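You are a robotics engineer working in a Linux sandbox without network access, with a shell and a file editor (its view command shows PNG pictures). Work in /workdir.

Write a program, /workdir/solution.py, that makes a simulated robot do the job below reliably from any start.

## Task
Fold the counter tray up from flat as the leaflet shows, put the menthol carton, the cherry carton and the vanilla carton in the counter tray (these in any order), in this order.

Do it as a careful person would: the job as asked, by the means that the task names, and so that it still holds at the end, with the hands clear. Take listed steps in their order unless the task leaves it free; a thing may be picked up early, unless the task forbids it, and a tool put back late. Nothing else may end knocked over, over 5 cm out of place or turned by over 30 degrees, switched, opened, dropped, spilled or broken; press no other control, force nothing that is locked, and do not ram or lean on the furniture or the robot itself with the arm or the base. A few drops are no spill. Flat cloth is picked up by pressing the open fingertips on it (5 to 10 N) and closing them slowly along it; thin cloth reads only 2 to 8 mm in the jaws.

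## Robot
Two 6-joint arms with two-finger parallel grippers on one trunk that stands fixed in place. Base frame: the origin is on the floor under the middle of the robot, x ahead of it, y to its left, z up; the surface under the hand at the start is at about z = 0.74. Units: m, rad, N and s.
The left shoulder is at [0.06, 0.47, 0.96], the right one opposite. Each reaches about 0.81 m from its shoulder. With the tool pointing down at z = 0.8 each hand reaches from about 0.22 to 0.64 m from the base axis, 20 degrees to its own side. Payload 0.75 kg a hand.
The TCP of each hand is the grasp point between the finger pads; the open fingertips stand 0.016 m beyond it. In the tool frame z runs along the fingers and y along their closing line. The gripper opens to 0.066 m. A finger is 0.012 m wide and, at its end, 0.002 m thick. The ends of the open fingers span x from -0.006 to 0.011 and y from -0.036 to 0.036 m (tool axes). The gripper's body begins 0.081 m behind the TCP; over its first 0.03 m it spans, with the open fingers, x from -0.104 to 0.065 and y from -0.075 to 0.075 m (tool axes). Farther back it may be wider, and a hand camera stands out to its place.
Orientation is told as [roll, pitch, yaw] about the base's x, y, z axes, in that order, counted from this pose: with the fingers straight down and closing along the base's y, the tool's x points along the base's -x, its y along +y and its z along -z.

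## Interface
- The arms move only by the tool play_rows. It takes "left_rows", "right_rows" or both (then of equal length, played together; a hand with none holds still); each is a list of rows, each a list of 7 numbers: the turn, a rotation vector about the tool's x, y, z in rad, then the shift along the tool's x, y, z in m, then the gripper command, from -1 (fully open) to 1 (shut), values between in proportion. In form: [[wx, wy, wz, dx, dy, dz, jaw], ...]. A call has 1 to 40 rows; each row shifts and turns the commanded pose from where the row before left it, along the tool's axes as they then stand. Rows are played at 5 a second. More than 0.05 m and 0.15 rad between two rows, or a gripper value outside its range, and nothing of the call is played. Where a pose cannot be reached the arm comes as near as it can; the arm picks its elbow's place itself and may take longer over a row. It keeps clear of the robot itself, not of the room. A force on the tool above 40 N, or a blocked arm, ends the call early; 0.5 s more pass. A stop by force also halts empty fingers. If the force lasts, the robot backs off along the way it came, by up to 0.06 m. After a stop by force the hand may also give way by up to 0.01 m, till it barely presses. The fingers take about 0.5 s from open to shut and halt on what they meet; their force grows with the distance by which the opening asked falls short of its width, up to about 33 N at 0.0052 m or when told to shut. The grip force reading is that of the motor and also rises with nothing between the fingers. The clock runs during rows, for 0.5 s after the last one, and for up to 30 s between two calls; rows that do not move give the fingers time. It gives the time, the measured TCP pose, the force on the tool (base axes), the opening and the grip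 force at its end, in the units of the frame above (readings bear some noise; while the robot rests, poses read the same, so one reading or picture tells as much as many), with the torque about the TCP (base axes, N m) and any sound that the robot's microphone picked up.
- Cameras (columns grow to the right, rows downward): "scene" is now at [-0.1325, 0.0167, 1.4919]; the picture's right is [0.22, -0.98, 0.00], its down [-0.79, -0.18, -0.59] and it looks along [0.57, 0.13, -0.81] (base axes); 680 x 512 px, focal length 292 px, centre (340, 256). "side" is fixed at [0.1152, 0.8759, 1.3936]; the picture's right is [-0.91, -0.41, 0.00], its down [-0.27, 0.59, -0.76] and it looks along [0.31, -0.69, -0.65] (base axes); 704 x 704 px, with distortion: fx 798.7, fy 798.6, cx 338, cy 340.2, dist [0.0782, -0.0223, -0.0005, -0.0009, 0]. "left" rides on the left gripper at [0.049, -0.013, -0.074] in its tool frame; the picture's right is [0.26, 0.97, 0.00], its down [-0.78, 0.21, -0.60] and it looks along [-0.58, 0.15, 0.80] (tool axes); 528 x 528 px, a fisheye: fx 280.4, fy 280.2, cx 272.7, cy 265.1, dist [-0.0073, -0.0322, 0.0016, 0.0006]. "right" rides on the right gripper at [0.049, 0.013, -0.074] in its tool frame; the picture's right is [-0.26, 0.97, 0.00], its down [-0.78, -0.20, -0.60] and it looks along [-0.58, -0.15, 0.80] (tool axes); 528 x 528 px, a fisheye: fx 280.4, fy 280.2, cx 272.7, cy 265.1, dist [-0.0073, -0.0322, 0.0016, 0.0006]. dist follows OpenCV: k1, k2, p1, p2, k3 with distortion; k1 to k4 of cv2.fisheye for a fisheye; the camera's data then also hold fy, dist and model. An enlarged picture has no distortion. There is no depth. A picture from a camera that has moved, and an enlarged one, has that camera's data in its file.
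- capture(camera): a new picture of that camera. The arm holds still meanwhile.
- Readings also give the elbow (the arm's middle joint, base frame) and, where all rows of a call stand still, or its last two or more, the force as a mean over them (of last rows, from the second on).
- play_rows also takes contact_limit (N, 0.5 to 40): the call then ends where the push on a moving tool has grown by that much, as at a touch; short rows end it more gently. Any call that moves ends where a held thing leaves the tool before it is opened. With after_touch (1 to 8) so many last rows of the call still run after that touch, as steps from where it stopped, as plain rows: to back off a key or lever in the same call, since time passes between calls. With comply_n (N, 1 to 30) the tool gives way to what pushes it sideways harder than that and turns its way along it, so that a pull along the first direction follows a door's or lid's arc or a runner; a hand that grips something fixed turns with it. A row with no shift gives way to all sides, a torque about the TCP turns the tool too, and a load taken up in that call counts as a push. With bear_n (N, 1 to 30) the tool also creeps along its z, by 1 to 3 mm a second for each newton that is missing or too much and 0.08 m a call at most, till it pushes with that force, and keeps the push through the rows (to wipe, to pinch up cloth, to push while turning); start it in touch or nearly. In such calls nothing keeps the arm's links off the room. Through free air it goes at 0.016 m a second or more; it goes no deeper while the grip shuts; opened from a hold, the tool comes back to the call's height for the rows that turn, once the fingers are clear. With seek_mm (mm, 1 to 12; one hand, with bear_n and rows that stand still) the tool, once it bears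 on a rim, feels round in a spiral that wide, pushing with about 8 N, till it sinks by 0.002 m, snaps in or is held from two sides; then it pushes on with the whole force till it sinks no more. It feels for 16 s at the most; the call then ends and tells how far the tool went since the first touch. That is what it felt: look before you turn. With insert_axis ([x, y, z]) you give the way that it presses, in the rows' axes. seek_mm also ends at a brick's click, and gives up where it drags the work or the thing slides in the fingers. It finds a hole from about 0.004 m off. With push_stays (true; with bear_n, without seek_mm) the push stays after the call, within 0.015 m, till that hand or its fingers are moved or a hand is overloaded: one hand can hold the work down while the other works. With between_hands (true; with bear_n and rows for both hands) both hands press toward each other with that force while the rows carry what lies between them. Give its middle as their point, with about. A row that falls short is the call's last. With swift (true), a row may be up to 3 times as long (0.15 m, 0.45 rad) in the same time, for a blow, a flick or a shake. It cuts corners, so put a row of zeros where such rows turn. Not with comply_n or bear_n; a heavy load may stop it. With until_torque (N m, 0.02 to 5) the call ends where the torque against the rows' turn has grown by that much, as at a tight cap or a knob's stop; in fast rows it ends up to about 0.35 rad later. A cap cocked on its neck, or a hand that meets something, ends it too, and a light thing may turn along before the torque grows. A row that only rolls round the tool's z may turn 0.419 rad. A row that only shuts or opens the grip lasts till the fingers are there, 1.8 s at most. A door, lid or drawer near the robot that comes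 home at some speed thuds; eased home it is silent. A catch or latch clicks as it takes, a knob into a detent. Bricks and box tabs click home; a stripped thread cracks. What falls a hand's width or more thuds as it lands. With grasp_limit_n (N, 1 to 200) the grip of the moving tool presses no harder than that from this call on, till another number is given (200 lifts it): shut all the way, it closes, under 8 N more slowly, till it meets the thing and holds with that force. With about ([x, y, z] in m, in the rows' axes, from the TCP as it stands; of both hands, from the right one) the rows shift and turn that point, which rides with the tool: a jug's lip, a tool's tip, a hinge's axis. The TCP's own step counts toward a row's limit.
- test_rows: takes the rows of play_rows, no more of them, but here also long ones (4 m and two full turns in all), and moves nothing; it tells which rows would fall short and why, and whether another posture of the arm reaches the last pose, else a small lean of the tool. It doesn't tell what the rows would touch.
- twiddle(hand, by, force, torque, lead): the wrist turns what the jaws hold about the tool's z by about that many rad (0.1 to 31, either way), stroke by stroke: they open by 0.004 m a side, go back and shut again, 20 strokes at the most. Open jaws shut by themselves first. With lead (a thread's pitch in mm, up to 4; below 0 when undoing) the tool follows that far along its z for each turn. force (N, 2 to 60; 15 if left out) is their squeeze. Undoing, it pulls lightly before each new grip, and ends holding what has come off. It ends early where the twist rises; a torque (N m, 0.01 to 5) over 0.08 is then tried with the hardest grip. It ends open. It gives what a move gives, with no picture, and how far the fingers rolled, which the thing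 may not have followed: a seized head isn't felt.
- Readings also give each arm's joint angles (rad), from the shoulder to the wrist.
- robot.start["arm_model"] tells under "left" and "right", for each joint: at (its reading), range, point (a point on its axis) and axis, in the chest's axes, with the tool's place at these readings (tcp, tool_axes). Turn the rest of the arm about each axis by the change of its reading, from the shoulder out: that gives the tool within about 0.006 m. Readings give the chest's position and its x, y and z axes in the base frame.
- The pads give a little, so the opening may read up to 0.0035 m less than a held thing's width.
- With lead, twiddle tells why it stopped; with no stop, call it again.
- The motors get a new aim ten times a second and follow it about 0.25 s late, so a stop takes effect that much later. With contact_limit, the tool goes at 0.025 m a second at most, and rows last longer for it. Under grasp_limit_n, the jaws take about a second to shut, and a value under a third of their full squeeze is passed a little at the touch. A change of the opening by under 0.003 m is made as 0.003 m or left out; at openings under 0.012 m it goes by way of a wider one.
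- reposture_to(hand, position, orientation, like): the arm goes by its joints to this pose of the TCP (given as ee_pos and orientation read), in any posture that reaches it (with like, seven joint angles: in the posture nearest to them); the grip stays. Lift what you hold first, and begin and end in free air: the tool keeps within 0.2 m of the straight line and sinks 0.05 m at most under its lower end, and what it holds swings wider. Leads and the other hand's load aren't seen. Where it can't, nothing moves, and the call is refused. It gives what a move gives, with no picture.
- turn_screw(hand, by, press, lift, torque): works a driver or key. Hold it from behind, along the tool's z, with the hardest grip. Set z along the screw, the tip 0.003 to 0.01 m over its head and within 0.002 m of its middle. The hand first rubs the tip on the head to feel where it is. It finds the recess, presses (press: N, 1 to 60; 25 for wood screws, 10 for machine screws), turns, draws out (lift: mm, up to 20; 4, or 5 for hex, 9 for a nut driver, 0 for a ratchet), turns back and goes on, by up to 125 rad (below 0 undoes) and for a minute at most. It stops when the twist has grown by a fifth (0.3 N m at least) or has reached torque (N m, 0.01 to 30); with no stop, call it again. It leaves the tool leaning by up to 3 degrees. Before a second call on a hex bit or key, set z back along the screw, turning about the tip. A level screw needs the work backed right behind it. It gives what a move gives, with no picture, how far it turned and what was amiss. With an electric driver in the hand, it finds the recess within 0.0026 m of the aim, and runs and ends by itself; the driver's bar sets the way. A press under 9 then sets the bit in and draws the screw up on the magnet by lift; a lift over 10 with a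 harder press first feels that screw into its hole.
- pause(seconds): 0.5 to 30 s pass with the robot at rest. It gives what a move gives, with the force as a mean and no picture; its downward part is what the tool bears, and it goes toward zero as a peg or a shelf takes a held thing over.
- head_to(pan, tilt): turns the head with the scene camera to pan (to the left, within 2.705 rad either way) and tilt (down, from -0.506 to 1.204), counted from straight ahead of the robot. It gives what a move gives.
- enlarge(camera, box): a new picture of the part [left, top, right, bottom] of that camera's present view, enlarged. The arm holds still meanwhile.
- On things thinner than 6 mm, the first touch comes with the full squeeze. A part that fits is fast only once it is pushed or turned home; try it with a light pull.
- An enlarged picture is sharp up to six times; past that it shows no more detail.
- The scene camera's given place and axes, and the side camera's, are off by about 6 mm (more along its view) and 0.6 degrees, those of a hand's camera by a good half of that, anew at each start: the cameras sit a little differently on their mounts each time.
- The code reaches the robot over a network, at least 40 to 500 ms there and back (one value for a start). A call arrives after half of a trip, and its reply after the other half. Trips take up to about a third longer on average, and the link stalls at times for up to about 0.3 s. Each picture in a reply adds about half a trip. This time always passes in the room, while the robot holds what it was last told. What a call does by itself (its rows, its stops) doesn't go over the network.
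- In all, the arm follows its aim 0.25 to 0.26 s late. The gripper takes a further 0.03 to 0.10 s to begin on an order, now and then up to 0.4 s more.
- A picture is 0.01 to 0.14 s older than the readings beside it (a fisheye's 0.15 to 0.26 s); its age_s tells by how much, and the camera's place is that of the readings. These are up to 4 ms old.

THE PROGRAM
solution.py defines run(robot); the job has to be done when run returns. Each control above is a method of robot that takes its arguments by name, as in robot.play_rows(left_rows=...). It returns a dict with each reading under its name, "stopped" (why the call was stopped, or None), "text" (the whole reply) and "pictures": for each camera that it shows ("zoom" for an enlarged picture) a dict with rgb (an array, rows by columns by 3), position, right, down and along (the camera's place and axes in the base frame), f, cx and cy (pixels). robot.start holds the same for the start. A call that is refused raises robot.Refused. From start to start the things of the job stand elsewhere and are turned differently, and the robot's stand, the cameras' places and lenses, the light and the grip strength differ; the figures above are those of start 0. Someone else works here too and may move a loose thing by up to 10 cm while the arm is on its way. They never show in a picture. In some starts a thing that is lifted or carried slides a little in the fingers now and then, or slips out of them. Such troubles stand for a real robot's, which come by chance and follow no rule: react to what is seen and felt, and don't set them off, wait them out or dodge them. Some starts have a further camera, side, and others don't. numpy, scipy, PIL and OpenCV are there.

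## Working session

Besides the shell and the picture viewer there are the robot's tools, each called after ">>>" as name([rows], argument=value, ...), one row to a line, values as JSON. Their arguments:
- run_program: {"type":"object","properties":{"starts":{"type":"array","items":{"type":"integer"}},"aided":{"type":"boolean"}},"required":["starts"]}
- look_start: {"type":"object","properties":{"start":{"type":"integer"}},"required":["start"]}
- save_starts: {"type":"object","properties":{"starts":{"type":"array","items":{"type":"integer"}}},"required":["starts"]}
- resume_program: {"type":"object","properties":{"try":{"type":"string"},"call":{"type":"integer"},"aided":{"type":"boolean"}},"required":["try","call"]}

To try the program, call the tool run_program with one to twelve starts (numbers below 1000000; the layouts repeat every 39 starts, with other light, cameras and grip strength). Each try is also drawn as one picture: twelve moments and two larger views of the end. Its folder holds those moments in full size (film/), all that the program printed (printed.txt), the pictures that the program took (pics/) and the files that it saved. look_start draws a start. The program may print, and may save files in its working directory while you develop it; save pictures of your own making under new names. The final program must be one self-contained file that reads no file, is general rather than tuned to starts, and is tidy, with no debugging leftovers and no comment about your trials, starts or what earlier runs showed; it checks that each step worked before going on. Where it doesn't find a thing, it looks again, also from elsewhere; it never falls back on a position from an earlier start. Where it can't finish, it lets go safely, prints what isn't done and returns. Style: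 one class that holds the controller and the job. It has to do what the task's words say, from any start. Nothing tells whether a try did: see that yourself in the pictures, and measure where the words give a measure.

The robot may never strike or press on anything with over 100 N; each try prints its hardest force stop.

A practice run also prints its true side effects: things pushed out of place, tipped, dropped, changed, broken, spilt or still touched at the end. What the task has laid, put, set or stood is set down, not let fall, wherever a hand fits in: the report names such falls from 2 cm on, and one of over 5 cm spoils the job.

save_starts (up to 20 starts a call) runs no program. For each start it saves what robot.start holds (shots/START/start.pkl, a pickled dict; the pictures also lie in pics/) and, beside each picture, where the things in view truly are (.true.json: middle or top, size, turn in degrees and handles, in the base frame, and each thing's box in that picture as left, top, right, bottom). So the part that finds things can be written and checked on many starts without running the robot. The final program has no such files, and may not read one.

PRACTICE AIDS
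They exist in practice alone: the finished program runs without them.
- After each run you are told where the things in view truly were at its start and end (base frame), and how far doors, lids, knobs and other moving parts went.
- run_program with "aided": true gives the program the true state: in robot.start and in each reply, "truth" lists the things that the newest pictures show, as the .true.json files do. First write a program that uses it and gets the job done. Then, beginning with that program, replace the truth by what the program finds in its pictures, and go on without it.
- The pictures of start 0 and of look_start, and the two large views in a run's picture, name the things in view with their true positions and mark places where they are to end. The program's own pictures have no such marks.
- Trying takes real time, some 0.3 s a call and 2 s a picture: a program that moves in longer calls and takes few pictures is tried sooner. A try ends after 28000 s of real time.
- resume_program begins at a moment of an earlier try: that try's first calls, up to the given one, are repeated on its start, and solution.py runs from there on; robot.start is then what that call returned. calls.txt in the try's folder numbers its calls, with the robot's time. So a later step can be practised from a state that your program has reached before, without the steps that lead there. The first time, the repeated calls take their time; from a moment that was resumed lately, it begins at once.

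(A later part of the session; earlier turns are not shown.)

```bash
cd /workdir && cat src/f_fold.py
```

```text
    # -- Bringing the tray to where both hands can work on it -----------------------------------

    def choose_bench(self):
        """The x, y, yaw for the tray that keeps it on the table, off the stand and within reach."""
        def cost(pose):
            origin, axes = lying(pose)
            far = origin + np.array([(u, -0.115, 0) for u in np.linspace(-0.165, 0.165, 12)]) @ axes.T
            near = origin + np.array([(u, 0.115, 0) for u in (-0.06, 0.06)]) @ axes.T
            floor = origin + np.array([(u, FLOOR_V, 0) for u in (-FLOOR_U, FLOOR_U)]) @ axes.T
            gap = self.stand_gap(far).min()
            return (abs(pose[0] - 0.395) + abs(pose[1]) / 2 + abs(pose[2] - 90) / 1000
                    + 2 * max(0.05 - gap, 0) + 20 * max(0.02 - gap, 0) + 4 * max(0.265 - near[:, 0].min(), 0)
                    + sum(0.02 for corner in floor for margin in (0, 0.01, 0.02) if not self.on_table(corner, margin)))

        poses = itertools.product(np.arange(0.35, 0.431, 0.005), np.arange(-0.06, 0.061, 0.02), range(74, 107, 4))
        return np.array(min(poses, key=cost))

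    def off_bench(self):
        """Whether the tray lies too far from its place; the fine calibration needs it closer than the folding."""
        slack = np.array([0.012, 0.03, 7] if 'squared' in self.done else [0.006, 0.015, 3])
        return (np.abs(self.tray[:3] - self.bench) > slack).any()

    def drag_points(self, side, poses, spots):
        """For each of these spots on the tray at which the hand can follow it along poses: its waypoints."""
        found = {}
        for spot in spots:
            for lean, yaw in itertools.product((10, 20, 30), (-90, 0, 90)):
                tips = [origin + axes @ [*spot, CARD] for origin, axes in map(lying, poses)]
                toward = unit(np.cross(Z, shoulder(side) - tips[len(tips) // 2]))
                axes = spin(toward, lean) @ spin(-side * Z, yaw) @ DOWN
                path = [aim(tip, axes, TOGETHER) for tip in tips]
                if all(self.is_clear(side, point) for point in path) and reachable(side, varied(path[0], 0.09 * Z)):
                    found[spot, lean, yaw] = path
        return found

    def move_tray(self):
        """Bring the tray to the bench by a raised wall if a hand can take one, else under the fingertips."""
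        for sv, side in itertools.product(SIGNS, sorted(SIGNS, key=lambda side: -side * self.tray[1])):
            point = self.astride(side, sv, gap=0.045)
            if (self.angle('wall', sv) > 55 and not 15 < self.angle('outer', side) < 80
                    and all(self.is_clear(side, varied(point, z * Z)) for z in (0, 0.07))
                    and reachable(side, carried(point, self.tray, self.bench))):
                return self.pull_tray(side, sv)
        return self.drag_tray()

    def pull_tray(self, side, sv):
        self.grip_wall(side, sv)
        poses = np.linspace(self.tray[:3], self.bench, 12)
        self.play({side: [carried(self.astride(side, sv), self.tray, pose) for pose in poses]})
        self.tray[:3] = self.bench
        self.release_wall(side, sv)

    def drag_tray(self):
        """Slide the tray along under the fingertips: with both hands it turns too, with one it only shifts."""
        poses = np.linspace(self.tray[:3], self.bench, 5)
        flat = max(self.angle('wall', sv) for sv in SIGNS) < 30
        spots = [(0.142, 0), (0.142, -0.04), (0.085, 0), (0.085, -0.04), (0.085, 0.04), (0.03, -0.04)] if flat else [(0.06, 0)]
        paths = None
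        if abs(self.bench[2] - self.tray[2]) > 2:
            left, right = (self.drag_points(side, poses, [(side * u, v) for u, v in spots]) for side in SIGNS)
            pairs = sorted(itertools.product(left, right), key=lambda pair: pair[1][0][0] - pair[0][0][0])
            paths = next(({1: left[a], -1: right[b]} for a, b in pairs
                          if min(map(apart, left[a], right[b])) > 0.045), None)
        poses[:, 2] = self.tray[2]
        for share, side in itertools.product((1, 0.5), sorted(SIGNS, key=lambda side: -side * self.tray[1])):
            if paths is None:
                singles = self.drag_points(side, poses[0] + share * (poses - poses[0]),
                                           [(0, 0)] + [(s * u, v) for u, v in spots for s in (side, -side)])
                paths = next(({side: path} for path in singles.values()), None)
        if paths is None:
            raise RuntimeError('the tray is out of reach')
        self.travel({side: varied(path[0], 0.07 * Z) for side, path in paths.items()})
        self.follow_tray()
        self.press({side: path[0] for side, path in paths.items()}, 14)
        slides = {}
        count = 2 + int(max(np.linalg.norm(path[-1].tip - path[0].tip) for path in paths.values()) / 0.012)
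        for side, path in paths.items():
            hold, shifts = self.arms[side].aim, np.array([point.tip - path[0].tip for point in path])
            shifts = np.array([np.interp(np.linspace(0, 4, count + 1), range(5), column) for column in shifts.T]).T
            slides[side] = [varied(hold, shift, force=hold.force + 3 * unit(shift - last + 1e-9 * Z))
                            for last, shift in zip(shifts, shifts[1:])] + [varied(hold, shifts[-1])]
        self.play(slides)
        self.lift(paths)

    # -- Folding --------------------------------------------------------------------------------

    def tool(self, out, tilt, nose, lean=0):
        """Tool axes that close along out and turn the nose to nose; the wrist leans to out by tilt, to nose by lean."""
        across = out * cosd(tilt) - Z * sind(tilt)
        along = -(out * sind(tilt) + Z * cosd(tilt))
        across *= -np.sign(np.cross(across, along) @ nose)
        along = along * cosd(lean) - nose * sind(lean)
        return np.c_[np.cross(across, along), across, along]

    def least_lean(self, side, path_for, least=0):
        """The smallest lean to the hand's own side with which it reaches all of path_for(lean)."""
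        for lean in range(least, 41, 5):
            if all(reachable(side, point) for point in path_for(lean)):
                return lean
        raise RuntimeError('the tray is out of reach')

    def hold_down(self, side, u, v, axes, force, others=None):
        """Pin the card to the table with shut fingers, while the other hand may go to wait at a waypoint."""
        self.travel({side: aim(self.at(u, v, 0.075), axes, TOGETHER), **(others or {})})
        self.follow_tray()
        self.press({side: aim(self.at(u, v, CARD), axes, TOGETHER)}, force)
        if abs(v) < FLOOR_V or self.angle('wall', -1) < 3:
            self.follow_tray()
        return self.braced(side)

    def lifting_hand(self):
        """The hand on whose side the blank's near edge leaves more room before the robot's body."""
        return 1 if self.tray[2] < 86 else -1

    def pin_far_wall(self, side, others):
        u = 0.01 * side

        def point(lean, z=0.):
            return aim(self.at(u, -0.078, z), self.tool(self.way(0, 1), -5, self.way(-side, 0), -lean), TOGETHER)

        lean = self.least_lean(side, lambda lean: [point(lean), point(lean, 0.1)], 10)
        return self.hold_down(side, u, -0.078, point(lean).axes, 21, others)

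    def near_edge(self, side, pivot, angle, beyond=0., push=0., rise=0., tilt=10, depth=0., lean=0):
        """A waypoint for the outer finger's pad on the blank's near edge, as that swings up about the far crease."""
        out, up = (self.way(0, cosd(a), sind(a)) for a in (angle, angle + 90))
        axes = self.tool(self.way(0, 1), tilt, self.way(-side, 0), -lean)
        tip = pivot + out * (2 * FLOOR_V + WALL + beyond) + axes[:, 2] * depth - self.way(0, 0.096 * depth)
        return aim(tip, axes, 0.04, self.way(0, 1), rise * up - push * (out + self.way(0.11 * side, 0)))

    def crack(self):
        """Start the far crease: pin the far wall, and lift the near edge by the friction of a finger pushed on it."""
        side = self.lifting_hand()
        other, u = -side, 0.06 * side
        self.loose.add(('wall', -1))

        def beside(z):
            return varied(self.near_edge(side, self.at(u, -FLOOR_V, 0), 0, 0.005), z * Z)

        brace = self.pin_far_wall(other, {side: beside(0.075)})
        self.go(side, beside(0.008), 0.012)
        self.go(side, beside(-0.002), 0.004, free=False)
        arm = self.arms[side]
        arm.goal = arm.q
        pivot = self.at(u, -FLOOR_V, self.here(side, finger=self.way(0, 1)).tip[2] - TABLE + 0.0003)
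        outward, gap = self.way(0.11 * side, 1), arm.gap

        def play(points, shares):
            self.play({side: points, other: [brace(-outward * push * share) for share in shares]})

        def edge(*numbers):
            return self.near_edge(side, pivot, *numbers)

        push = 9
        play([edge(0, 0.003, 0, -1), edge(0, 0, 0, -2), edge(0, -0.001, push / 2, -2), edge(0, -0.002, push, -3)],
             (0, 0, 0.25, 0.5))
        # The finger gives a little under the push, which tells that the push has arrived.
        while arm.gap - gap < 0.0015 and push < 12:
            push += 1.5
            play([edge(0, -0.002, push, -3)], [0.5])
        play([edge(a, -0.002, push, min(2.5, 0.2 * a)) for a in (0, 0, *ramp(0, 32, 2))]
             + [edge(a, -0.002, push) for a in ramp(32, 10, 2.5)], [0.5])
        play([edge(10), edge(10, 0.005), edge(10, 0.01)], (0.25, 0))
        self.lift(SIGNS)

    def raise_near_wall(self):
        """Pin the far wall so that the rest tips up, get a finger under the near wall, grip that and fold it over."""
        side = self.lifting_hand()
        other, u = -side, 0.06 * side
        start = np.clip(self.angle('wall', -1) - 3, 3, 17)
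        self.loose.add(('wall', 1))

        def edge(*numbers):
            return self.near_edge(side, self.at(u, -FLOOR_V, 0.002), *numbers)

        def forked(floor, wall, lean, force=0., gap=SHUT):
            tip = self.at(u, -FLOOR_V, 0.003) + sum(length * self.way(0, cosd(a), sind(a))
                                                    for length, a in ((2 * FLOOR_V, floor), (0.017, wall)))
            axes = self.tool(self.way(0, 1), 90 - wall, self.way(-side, 0), -lean)
            return aim(tip + self.way(0, 0.0015) * (gap > 0), axes, gap, self.way(0, 1), -force * Z)

        def lifting(angle):
            push = np.interp(angle, [start, start + 3, 30, 40], [0, 4, 4, 0])
            tilt, depth, leaning = (np.interp(angle, [start, max(start + 3, 17), 45], values)
                                    for values in ((20, 20, 40), (0.01, 0.012, 0.037), (0, 0, lean)))
            return edge(angle, -0.0005 * push, push, 2.5, tilt, depth, leaning)

        lean = self.least_lean(side, lambda lean: [forked(0, 133, lean), forked(0, 75, lean), forked(45, 50, lean)])
        self.pin_far_wall(other, {side: varied(edge(0, 0.008, 0, 0, 12), 0.11 * Z)})
        self.go(side, edge(start, 0.008, 0, 0, 14, 0.01))
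        self.play({side: [edge(start, 0.004, 0, 0, 20, 0.01), edge(start, 0, 0, 0, 20, 0.01)]
                   + [lifting(a) for a in ramp(start, 45, 2.5)]})
        self.play({side: [forked(45, 47, lean, 0, gap) for gap in (0.03, 0.02, 0.012, 0.005, SHUT, SHUT, SHUT)]})
        self.arms[side].grips = 'card'
        self.play({side: [forked(a, a + 2, lean) for a in (*ramp(45, 55, 2.5), *ramp(55, 35, 5))]})
        self.lift([other], 0.04)
        self.go(other, varied(self.arms[other].aim, self.way(0.19 * other, 0, 0.14)), 0.03)
        corners = [(35, 37), (20, 55), (0, 75), (0, 95), (0, 115), (0, 133)]
        self.play({side: [forked(floor, wall, lean, np.interp(wall, [50, 130], [2, 9]))
                          for a, b in zip(corners, corners[1:]) for floor, wall in np.linspace(a, b, 6)[1:]]})
        let_go = varied(forked(0, 70, lean), gap=0.024)
        self.play({side: [forked(0, wall, lean, 2) for wall in ramp(133, 70, 6)] + [let_go] * 2})
        self.arms[side].grips = None
        self.go(side, varied(let_go, 0.06 * self.way(0, cosd(70), sind(70))))

    def work_wall(self, sv, hold_v, first):
        """Pin the floor with one hand and bring the other to first(side, axes), outside a long wall."""
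        side = 1 if self.tray[1] > -0.01 else -1
        axes = {s: self.tool(self.way(0, 1), 0, self.way(s, 0), 25) for s in SIGNS}
        self.hold_down(-side, -0.032 * side, sv * hold_v, axes[-side], 22)
        point = first(side, axes[side])
        self.travel({side: varied(point, self.way(0.03 * side, 0, 0.07))})
        self.go(side, point)
        return side, axes[side]

    def on_wall(self, side, sv, angle, radius):
        """A point on the outside of a long wall at this fold, and the direction that folds it further."""
        along, inward = (self.way(0, sv * cosd(a), sind(a)) for a in (angle, angle + 90))
        return self.at(0.028 * side, sv * FLOOR_V, CARD / 2) + along * radius - inward * CARD / 2, inward

    def scoop_wall(self, sv):
        """Swing a long wall that has been started up past upright, on the pad of one open finger."""
        start = np.clip(self.angle('wall', sv) - 4, 8, 17)

        def point(side, axes, angle, share=1., clear=0.):
            edge, inward = self.on_wall(side, sv, angle, np.interp(angle, [80, 95], [WALL, 0.044]) + clear)
            depth = np.interp(angle, [8, 20, 80, 95], [0.002, 0.01, 0.012, 0])
            force = 6 * inward + self.way(0, -sv) * np.interp(angle, [20, 70], [6, 0])
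            return aim(edge - depth * Z, axes, np.interp(angle, [30, 70], [0.06, 0.03]), self.way(0, sv), force * share)

        side, axes = self.work_wall(sv, 0.02, lambda side, axes: point(side, axes, start, 0, 0.008))
        brace = self.braced(-side)
        path = [point(side, axes, start, share) for share in (0, 0.5, 1)] + [point(side, axes, a) for a in ramp(start, 104, 6)]
        path += [point(side, axes, a, 0, 0.003) for a in ramp(104, 45, 10)]
        self.play({side: path, -side: [brace(0.5 * p.force * [1, 1, 0]) for p in path]})
        self.lift(SIGNS)

    def crease_wall(self, sv):
        """Press a long wall far over a few times, so that it springs back no farther than upright."""
        def point(side, axes, angle, force=0., radius=0.045):
            tip, inward = self.on_wall(side, sv, angle, radius)
            return aim(tip - inward * CARD / 2, axes, TOGETHER, force=inward * min(force, 7) - Z * max(force - 7, 0))

        self.loose.update(('ear', su, sv) for su in SIGNS)
        wall = self.angle('wall', sv)
        start, rounds = min(wall - 20, 55), self.tries[self.crease_wall, sv]
        side, axes = self.work_wall(sv, -0.02, lambda side, axes: point(side, axes, start, 0, 0.048))
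        for cycle in range(3 if wall < 80 else 1):
            force = min(16 + 3 * (cycle + rounds), 28)
            self.play({side: [point(side, axes, a, np.interp(a, [65, 125, 135, 146], [0, 7, 7, force]), 0.045 + 0.003 * (a > 135))
                              for a in (*ramp(start, 130, 10), *ramp(130, 146, 4), 146, 146, 146, 146)]})
            self.play({side: [point(side, axes, a) for a in (146, 135, 125, 110, 100, 90, 80, 70, 60)]})
        self.go(side, varied(self.arms[side].aim, self.way(0.04 * side, 0, 0.06)))
        self.lift([-side])

    def fold_ear(self, su, sv):
        """Sweep an ear round into the tray and pinch it against its wall, which the other hand props outward."""
        side, out = su, self.way(0, sv)

        def propping(tilt):
            return self.tool(out, tilt, self.way(-side, 0), 18)

        self.hold_down(-side, -0.012 * su, sv * 0.03, propping(0), 18)
        hold = self.arms[-side].aim
        props = [aim(hold.tip, propping(tilt), TOGETHER, force=hold.force) for tilt in (0, 4, 8, 11)]
        self.play({-side: props[1:]})
        self.follow_tray()
        axes = self.tool(self.way(0, sv), 0, self.way(su, 0), 12)

        def inner_finger(u, v, gap):
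            return aim(self.at(su * u, sv * v, 0.027), axes, gap, -out)

        def sweeping(angle):
            v = FLOOR_V + 0.006 - 0.036 * sind(angle)
            return inner_finger(EAR_U + 0.036 * cosd(angle), v, np.clip(0.092 - v, 0.01, 0.056))

        def pinching(gap):
            return inner_finger(0.095, 0.067 - gap, gap)

        start = np.clip(self.angle('ear', su, sv) - 35, -85, 20)
        self.travel({side: varied(sweeping(start), 0.06 * Z)})
        self.go(side, sweeping(start))
        self.play({side: [sweeping(a) for a in ramp(start, 120, 15)]})
        self.play({side: [pinching(gap) for gap in (0.045, 0.036, 0.03, 0.021, 0.012, 0.012, 0.012)]})
        self.play({side: [pinching(0.03), pinching(0.036)] + [sweeping(a) for a in (120, 105, 90, 75, 60, 45)]})
        self.lift([side], 0.06)
        self.play({-side: props[::-2]})
        self.lift([-side])

    def astride(self, side, sv, fold=None, force=0., tilt=0., gap=SHUT):
        """A waypoint for fingers astride a long wall, at a fold of that wall and a tilt of the tray."""
        fold = min(self.angle('wall', sv), 86) if fold is None else fold
        reach = self.way(0, sv * (2 * FLOOR_V + 0.0185 * cosd(fold)), CARD / 2 + 0.0185 * sind(fold))
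        tip = self.at(0.03 * side, -sv * FLOOR_V, 0) + spin(self.way(sv, 0), tilt) @ reach
        return aim(tip, self.tool(self.way(0, sv), 90 - fold - tilt, self.way(-side, 0), -20), gap, force=-force * Z)

    def grip_wall(self, side, sv):
        self.travel({side: varied(self.astride(side, sv, gap=0.045), self.way(0, 0.006 * sv, 0.06))})
        self.follow_tray()
        self.go(side, varied(self.astride(side, sv, gap=0.045), 0.002 * Z))
        self.play({side: [self.astride(side, sv, gap=gap) for gap in (0.035, 0.025, 0.015, 0.005, SHUT, SHUT, SHUT)]})
        self.arms[side].grips = 'card'

    def release_wall(self, side, sv):
        fold = UPRIGHT + 1 + self.wall_bias[sv]
        self.play({side: [self.astride(side, sv, fold - short, 5) for short in (4, 2, 0, 0)]
                   + [self.astride(side, sv, fold, 2, 0, gap) for gap in (0.004, 0.01, 0.02, 0.03, 0.045)]})
        self.arms[side].grips = None
        self.lift([side])

    def set_wall(self, sv):
        """Stand a long wall just short of upright, where its ears fit under the top of the end wall."""
        if ('set', sv) in self.done:
            self.wall_bias[sv] = np.clip(self.wall_bias[sv] + UPRIGHT - self.angle('wall', sv), -4, 6)
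        side = -1 if self.angle('outer', -1) < 15 else 1
        self.grip_wall(side, sv)
        self.release_wall(side, sv)
        self.done.add(('set', sv))

    def raise_end(self, su):
        """Tilt the tray by its near wall, get a finger under an end flap and swing that up."""
        side, out = su, self.way(su, 0)
        self.loose.update((name, su) for name in ('outer', 'top', 'inner'))
        self.grip_wall(-side, 1)
        self.follow_tray()

        def finger(tip, tilt=28, force=0 * Z):
            return aim(tip, self.tool(out, tilt, self.way(0, -1)), 0.04, out, force)

        def swinging(angle):
            along, up = (self.way(su * cosd(a), 0, sind(a)) for a in (angle, angle + 90))
            crease = self.at(su * (FLOOR_U + CARD / 2), np.interp(angle, [10, 50], [0.015, 0]), 0)
            return finger(crease + along * np.interp(angle, [3, 12, 40, 70], [0.1, 0.097, 0.089, 0.08]),
                          np.interp(angle, [12, 45, 90], [28, 38, 8]), 1.5 * up)

        self.play({-side: [self.astride(-side, 1, 86, 0, tilt) for tilt in (0, 4, 8, 12, 15)]})
        self.travel({side: finger(self.at(su * 0.24, 0.015, 0.07))})
        self.go(side, finger(self.at(su * 0.24, 0.015, 0.006)))
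        self.go(side, finger(self.at(su * 0.219, 0.015, 0.006)), 0.01)
        self.play({side: [swinging(a) for a in (4, 5, 6, 7, 8, 8)],
                   -side: [self.astride(-side, 1, 86, force, tilt)
                           for force, tilt in ((0, 12), (0, 8), (0, 4), (2, 0), (8, 0), (13, 0))]})
        self.play({side: [swinging(a) for a in (*ramp(8, 92, 6), *ramp(92, 30, 9))]})
        self.go(side, varied(self.arms[side].aim, 0.07 * unit(out + Z), force=0 * Z))
        self.release_wall(-side, 1)

    def on_flap(self, su, outer, bend):
        """A waypoint for the inner finger on an end flap's inner wall, which is bent that far from the outer wall."""
        def along(angle):
            return self.way(su * cosd(angle), 0, sind(angle))

        out, inward = along(0), along(outer + bend + 90)
        crease = self.at(su * FLOOR_U, 0, CARD / 2) + OUTER * along(outer) + TOP * along(outer + rolled(bend)[0])
        tip = crease + np.interp(bend, [90, 150], [0.033, 0.045]) * along(outer + bend) - CARD / 2 * inward + PIVOT * out
        axes = self.tool(out, np.interp(bend, [0, 90, 120, 150], [35, 30, 15, 5]), self.way(0, -1))
        return aim(tip, axes, np.interp(outer, [45, 90], [0.025, 0.06]), -out, 3 * inward * (outer == 90))

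    def behind_flap(self, su, outer, radius, tilt, gap):
        """A waypoint for the outer finger on an end flap's outer wall: its tip, or its pad if the wrist leans inward."""
        out, off = self.way(su, 0), PIVOT + (OUTER - radius) * max(-sind(tilt), 0)
        tip = self.at(su * (FLOOR_U + off + radius * cosd(outer)), 0, radius * sind(outer))
        return aim(tip, self.tool(out, tilt, self.way(0, -1)), gap, out)

    def roll_end(self, su):
        """Pin the floor, roll an end flap over the ears from wherever it stands, and pinch its inner wall home."""
        side, out = su, self.way(su, 0)
        outer, bend = self.angle('outer', su), max(self.angle('top', su) + self.angle('inner', su) - 8, 0)
        self.hold_down(-side, -0.045 * su, 0, self.tool(self.way(0, 1), 0, -out, 22), 18)
        if outer > 80 and bend > 135:
            path = [varied(self.behind_flap(su, 90, 0.019, -12, 0.046), 0.004 * out)]
        elif bend > 65:
            # A flap that has sprung back is hooked, so each finger takes one of its two walls.
            path = [self.behind_flap(su, a, 0.044, min(110 - a, 55), 0.042) for a in ramp(outer - 14, 90, 6)]
        else:
            path = [varied(self.on_flap(su, outer - 4, bend), 0.01 * out)]
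            path += [self.on_flap(su, a, bend) for a in ramp(outer - 6, 90, 8)]
            path += [self.on_flap(su, 90, b) for b in (*ramp(bend, 120, 10), *ramp(120, 158, 6.5))]
        self.travel({side: varied(path[0], -0.07 * path[0].axes[:, 2])})
        self.go(side, path[0])
        self.play({side: path})
        try:
            self.pinch_home(su)
        finally:
            self.play({side: [varied(self.arms[side].aim, gap=OPEN, force=0 * Z)] * 3}, grasp_limit_n=200)
            self.lift([side])
        self.lift([-side])
        self.done.add(('pushed', su))

    def pinch_home(self, su):
        """Pinch an inner wall upright. The hand rocks on its outer finger, so that the inner one lifts the tabs along."""
        side, arm = su, self.arms[su]
        for _ in range(3):
            start, end = self.behind_flap(su, 90, 0.019, -12, 0.033), self.behind_flap(su, 90, 0.019, 1, 0.008)
            self.play({side: blend(arm.aim, start, 0.004)})
            self.play({side: [varied(point, gap=point.gap - 0.004) for point in blend(start, end, 0.001)]
                       + [varied(end, gap=SHUT)] * 3})
            if arm.gap < 0.011:
                break
        if not 0.005 < arm.gap < 0.011:
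            raise RuntimeError('the inner wall has not gone home')
        # A light grip keeps the wall upright while the fingers slide down it and draw the tabs into their slots.
        arm.goal, home = arm.q, self.here(side, SHUT)
        self.play({side: [home] * 3 + [varied(home, -0.005 * k * Z, force=-12 * k * Z) for k in (*ramp(0, 1, 0.2), 1, 1, 1)]},
                  grasp_limit_n=9)

    def seat_end(self, su):
        """Press on the top of a rolled end till its tabs click into the floor."""
        side, axes = su, self.tool(self.way(0, 1), 0, self.way(su, 0))
        self.travel({side: aim(self.at(su * 0.11, 0, 0.11), axes, 0.02)})
        self.follow_tray()
        self.press({side: aim(self.at(su * 0.11, 0, 0.058), axes, 0.02)}, 22)
        self.lift([side], 0.05)
        self.done.discard(('pushed', su))
        if 'click' in self.heard or self.tries[self.seat_end, su] > 4:
            self.done.add(('seated', su))
            self.heard = ''
```

```bash
cd /workdir && cat src/g_job.py src/h_main.py
```

```text
    # -- The cartons ----------------------------------------------------------------------------

    def in_the_way(self, pose):
        """Whether a carton at this pose would meet the tray on its way to the bench, or the hands at work there."""
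        zones = [(at, size) for at in np.linspace(self.tray[:3], self.bench, 6) for size in ((0.24, 0.075), (0.18, 0.125))]
        zones += [(np.r_[at[:2], self.tray[2]], size) for at, size in zones]
        zones += [(self.bench, (0.3, 0.07)), (self.bench, (0.2, 0.15))]
        corners = carton_corners(pose)
        corners = np.vstack([corners, corners.mean(0)])
        return any((np.abs(local(at, corners)[:, :2]) < size).all(1).any() for at, size in zones)

    def spare_places(self, name):
        """Free places on the table for a carton, the nearest and handiest first."""
        pose = self.cartons[name]
        others = [other for key, other in self.cartons.items() if key != name]
        places = [np.array([x, y, 0]) for x in np.arange(0.29, 0.56, 0.04) for y in np.arange(-0.51, 0.52, 0.03)]
        places.sort(key=lambda at: np.linalg.norm(at[:2] - pose[:2]) + 0.5 * abs(at[0] - 0.4))
        return (at for at in places
                if self.on_table(at, 0.06) and all(np.linalg.norm(at[:2] - other[:2]) > 0.11 for other in others)
                and not any(self.in_the_way(at + [dx, dy, 0]) for dx in (-0.02, 0.02) for dy in (-0.025, 0.025)))

    def grip_on(self, pose, grip, gap, height=0.):
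        """The waypoint for a carton at this pose; grip is the hand's turn, pitch and roll against the carton."""
        half_turn, pitch, roll = grip
        axes = spin(Z, pose[2] + half_turn) @ spin(Y, pitch) @ spin(X, roll) @ DOWN
        return aim(lying(pose)[0] + Z * (height + GRIP_HEIGHT), axes, gap)

    def plan_move(self, name, places, height):
        """A hand, a grip and a place with which a carton can be taken and set down, or None."""
        pose = self.cartons[name]
        gap = 0.056 if self.slot_of(pose) is not None else OPEN
        rolls = (0,) if height else (0, 10, -10, 20, -20)
        grips = sorted(itertools.product((0, 180), (0, 12, -12, 24, -24, 36, -36), rolls),
                       key=lambda grip: abs(grip[1]) + 2 * abs(grip[2]))

        def suits(side, at, grip, gap, height):
            return all(self.is_clear(side, self.grip_on(at, grip, gap, height + up), name) for up in (0, 0.045, 0.09))

        takes = [(side, grip) for grip in grips for side in sorted(SIGNS, key=lambda side: -side * pose[1])
                 if suits(side, pose, grip, gap, 0)][:12]
        for at, (side, grip) in itertools.product(places, takes):
            for turned in (0, 180):
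                goal = at + [0, 0, turned - grip[0]]
                if suits(side, goal, grip, 0.052, height):
                    return side, grip, goal, gap
        return None

    def carry_path(self, side, name, end):
        """From where the hand holds a carton to a waypoint, as low as the tray and the other cartons allow."""
        path = swing(side, self.arms[side].aim, end)
        path = [point for a, b in zip([self.arms[side].aim] + path, path) for point in line(a, b, 0.02)]
        heights = []
        for point in path:
            near_tray = (np.abs(local(self.tray, point.tip)[:2]) < (0.2 if 'folded' in self.done else 0.31, 0.145)).all()
            near_carton = any(np.linalg.norm(pose[:2] - point.tip[:2]) < 0.12 for key, pose in self.cartons.items() if key != name)
            heights.append(0.075 if near_tray and 'squared' in self.done else 0.062 if near_carton else 0.018)
        base = TABLE + GRIP_HEIGHT
        path = [varied(point, Z * (base + height - point.tip[2])) for point, height in zip(path, heights)]
        return line(self.arms[side].aim, path[0]) + [p for a, b in zip(path, path[1:]) for p in line(a, b, 0.025)]

    def move_carton(self, name, side, grip, goal, gap, height):
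        """Take a carton, checking by the hand's camera that it is still there, and set it down gently at goal."""
        pose, arm = self.cartons[name], self.arms[side]
        floor = CARD if self.slot_of(pose) is not None else 0
        self.travel({side: self.grip_on(pose, grip, gap, 0.075)})
        self.anchor(side)
        seen = find_carton(*self.hand_view(side), table_grid(pose[:2], (0.16, 0.16), 0.001), name, lambda _: True)
        if seen is None and name in self.missed:
            seen = pose.copy()
        if seen is None or np.linalg.norm(seen[:2] - pose[:2]) > 0.025:
            self.missed.add(name)
            raise RuntimeError(f'the {name} carton is not where it was')
        self.missed.discard(name)
        seen[2] = pose[2] + (seen[2] - pose[2] + 90) % 180 - 90
        self.go(side, self.grip_on(seen, grip, gap, 0.04))
        self.go(side, self.grip_on(seen, grip, gap, floor), 0.012)
        self.play({side: [varied(arm.aim, gap=SHUT)] * 6}, grasp_limit_n=GRIP_FORCE)
        arm.grips = 'carton'
        self.check_hold(side, name)
        self.dropped.add(name)
        taken = self.here(side).tip[2] - arm.aim.tip[2]
        self.play({side: self.carry_path(side, name, self.grip_on(goal, grip, SHUT, height))}, free=True)
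        self.check_hold(side, name)
        if height:
            before = self.tray
            self.follow_tray(within=0.03)
            goal = np.r_[self.at(*local(before, lying(goal)[0]))[:2], goal[2] + self.tray[2] - before[2]]
            self.go(side, self.grip_on(goal, grip, SHUT, 0.07))
        self.go(side, self.grip_on(goal, grip, SHUT, height + taken + 0.012), 0.012)
        self.go(side, self.grip_on(goal, grip, SHUT, height + taken - 0.002), 0.004, free=False)
        self.check_hold(side, name)
        self.let_go(side)
        self.cartons[name] = goal
        self.dropped.discard(name)

    def check_hold(self, side, name):
        if not CARTON[1] - 0.007 < self.arms[side].gap < CARTON[1] + 0.008:
            raise RuntimeError(f'the {name} carton is not held well')

    def let_go(self, side):
        arm = self.arms[side]
        self.play({side: [varied(arm.aim, gap=min(arm.gap + 0.008, OPEN), force=0 * Z)] * 3}, grasp_limit_n=200)
        arm.grips = None
        self.lift([side], 0.07)

    def slot_of(self, pose):
        """Which third of the folded tray a carton stands in, or None if it is not in the tray."""
        if 'folded' not in self.done:
            return None
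        u, v, _ = local(self.tray, lying(pose)[0])
        return int(np.clip(round(u / SLOT_PITCH), -1, 1)) if abs(u) < 0.1 and abs(v) < 0.05 else None

    def slot_poses(self, slots):
        """Places for a carton in these thirds of the tray: their middles, then a little to either side."""
        return [np.r_[self.at(slot * SLOT_PITCH + shift, 0, 0)[:2], self.tray[2] - 90]
                for slot in slots for shift in ((0, 0.002, -0.002, 0.004, -0.004) if slot == 0 else (0, -0.002 * slot))]

    def misfit(self, name):
        """How far the corners of a carton in the tray stand out of their place along the tray."""
        pose = self.cartons[name]
        return np.abs(local(self.tray, carton_corners(pose))[:, 0] - self.slot_of(pose) * SLOT_PITCH).max() - CARTON[1] / 2

    def put_aside(self, name):
        move = self.plan_move(name, itertools.islice(self.spare_places(name), 30), 0)
        return self.draw_near(name) if move is None else self.move_carton(name, *move, 0)

    def draw_near(self, name):
        """Slide a carton that no hand can take towards a shoulder, under the fingertips."""
        top = lying(self.cartons[name])[0] + Z * CARTON[2]
        others = [pose for key, pose in self.cartons.items() if key != name]

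        def has_room(point):
            return ((np.abs(local(self.tray, point.tip)[:2]) > (0.17, 0.115)).any()
                    and all(np.linalg.norm(pose[:2] - point.tip[:2]) > 0.075 for pose in others))

        for lean, veer, side in itertools.product((20, 30, 40, 50, 58), (0, 30, -30, 60, -60), SIGNS):
            toward = unit((shoulder(side) - top) * [1, 1, 0])
            axes = spin(np.cross(Z, toward), lean) @ self.tool(np.cross(Z, toward), 0, -toward)
            way = spin(Z, veer) @ toward
            path = [aim(top + k * way, axes, TOGETHER) for k in np.arange(-0.006, 0.07, 0.008)]
            if (all(self.is_clear(side, point, name) for point in path + [varied(path[0], 0.06 * Z)])
                    and all(map(has_room, path[4:]))):
                self.travel({side: varied(path[0], 0.04 * Z)})
                self.press({side: path[0]}, 10)
                hold = self.arms[side].aim
                self.play({side: [varied(hold, point.tip - path[0].tip, force=hold.force + 3 * way) for point in path]})
                return self.lift([side], 0.05)
        raise RuntimeError(f'the {name} carton cannot be moved')

    def put_in(self, name):
        """Put a carton into a free third of the tray, or else make the move that prepares for that."""
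        taken = {self.slot_of(pose): key for key, pose in self.cartons.items() if key != name}
        free = [slot for slot in sorted((1, 0, -1), key=lambda slot: -slot * self.cartons[name][1]) if slot not in taken]
        taken.pop(None, None)
        moves, attempt = [(name, free)], self.tries[self.put_in, name]
        if attempt > 2 and attempt % 2:
            moves += [(key, [slot]) for slot, key in taken.items() if self.misfit(key) > 0.005]
            moves += [(key, free) for slot, key in taken.items() if slot == 0]
        for key, slots in moves:
            move = self.plan_move(key, self.slot_poses(slots), CARD)
            if move is not None:
                return self.move_carton(key, *move, CARD)
        if self.slot_of(self.cartons[name]) is not None:
            return self.dropped.discard(name)
        return self.move_tray() if attempt > 2 and self.off_bench() else self.put_aside(name)

    def seek_carton(self, name):
        """Look for a carton that the head does not see with the hands' cameras, from above."""
        for side, y in itertools.product(SIGNS, (0.12, 0.4)):
            self.travel({side: aim(np.array([0.33, side * y, TABLE + 0.25]), spin(Y, 15) @ DOWN, OPEN)})
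            pose = find_carton(*self.hand_view(side), table_grid((0.5, side * y), (0.3, 0.3), 0.002), name, lambda _: True)
            self.park()
            if pose is not None:
                self.cartons[name] = pose
                return self.put_in(name) if self.slot_of(pose) is None else self.done.add(('found', name))
        raise RuntimeError(f'the {name} carton was not found')

    # -- The job --------------------------------------------------------------------------------

    def is_rolled(self, su):
        return self.angle('outer', su) > 80 and self.angle('top', su) + self.angle('inner', su) > 150

    def folding_step(self):
        """The leaflet's next step for the tray as it is now: long walls, ears, then each end."""
        if self.angle('wall', 1) < 12:
            return (self.crack,) if self.angle('wall', -1) < 4 else (self.raise_near_wall,)
        for sv in (-1, 1):
            if self.angle('wall', sv) < 45:
                return self.scoop_wall, sv
        for sv in (-1, 1):
            if self.angle('wall', sv) > 88:
                self.done.add(('creased', sv))
            if ('creased', sv) not in self.done:
                return self.crease_wall, sv
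        for su, sv in itertools.product(SIGNS, SIGNS):
            if self.angle('outer', su) < 15 and self.angle('ear', su, sv) < 75:
                return self.fold_ear, su, sv
        for su in SIGNS:
            if self.is_rolled(su):
                if ('seated', su) not in self.done:
                    return self.seat_end if ('pushed', su) in self.done else self.roll_end, su
                continue
            self.done.discard(('seated', su))
            if self.angle('outer', su) < 15:
                return self.raise_end, su
            for sv in SIGNS:
                if abs(self.angle('wall', sv) - UPRIGHT) > 2 and self.tries[self.set_wall, sv] < 3:
                    return self.set_wall, sv
            return self.roll_end, su
        return None

    def next_step(self):
        """What to do next, as a method and its arguments, or None when the job is done."""
        if 'rough' not in self.done:
            return self.calibrate, 'rough', 4
        if self.bench is None:
            self.bench = self.choose_bench()
        if all(self.is_rolled(su) and ('seated', su) in self.done for su in SIGNS):
            self.done.add('folded')
            self.tray[3:], self.loose = 90, set()
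        if 'folded' not in self.done:
            for name, pose in self.cartons.items():
                if name not in self.unseen and self.in_the_way(pose):
                    return self.put_aside, name
            if self.off_bench():
                return self.move_tray,
            if 'squared' not in self.done:
                return self.calibrate, 'squared', len(VIEWS)
            return self.folding_step()
        for name in CARTON_COLOURS:
            if name in self.unseen and ('found', name) not in self.done:
                return self.seek_carton, name
            if self.slot_of(self.cartons[name]) is None or name in self.dropped:
                return self.put_in, name
        return None

    def recover(self):
        """Set down or let go of what the hands hold, and raise them."""
        for side, arm in self.arms.items():
            if arm.grips == 'carton' and arm.gap > 0.03:
                with suppress(RuntimeError):
                    self.go(side, varied(arm.aim, Z * (TABLE + CARD + GRIP_HEIGHT - arm.aim.tip[2])), 0.008, free=False)
            if arm.grips:
                with suppress(RuntimeError):
                    self.let_go(side)
        for side, arm in self.arms.items():
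            if arm.aim.tip[2] < TABLE + 0.09:
                with suppress(RuntimeError):
                    self.lift([side])

    def attempt(self, step, *arguments):
        """Try a step, and tell whether it went through."""
        try:
            step(*arguments)
        except RuntimeError as trouble:
            print(f'{step.__name__}: {trouble}')
            self.recover()
            return False
        return True

    def run(self):
        """Look and take the next step, till nothing is left to do or one step has been tried too often."""
        self.wake()
        while any(self.attempt(self.survey) for _ in range(4)):
            step = self.next_step()
            if step is None:
                return
            self.tries[step] += 1
            if self.tries[step] > MOST_TRIES:
                break
            self.attempt(*step)
        missing = [f'putting in the {name} carton' for name in CARTON_COLOURS
                   if name not in self.cartons or self.slot_of(self.cartons[name]) is None]
        print('Not done:', ', '.join(['folding the tray'] * ('folded' not in self.done) + missing))
def run(robot):
    TrayJob(robot).run()
```

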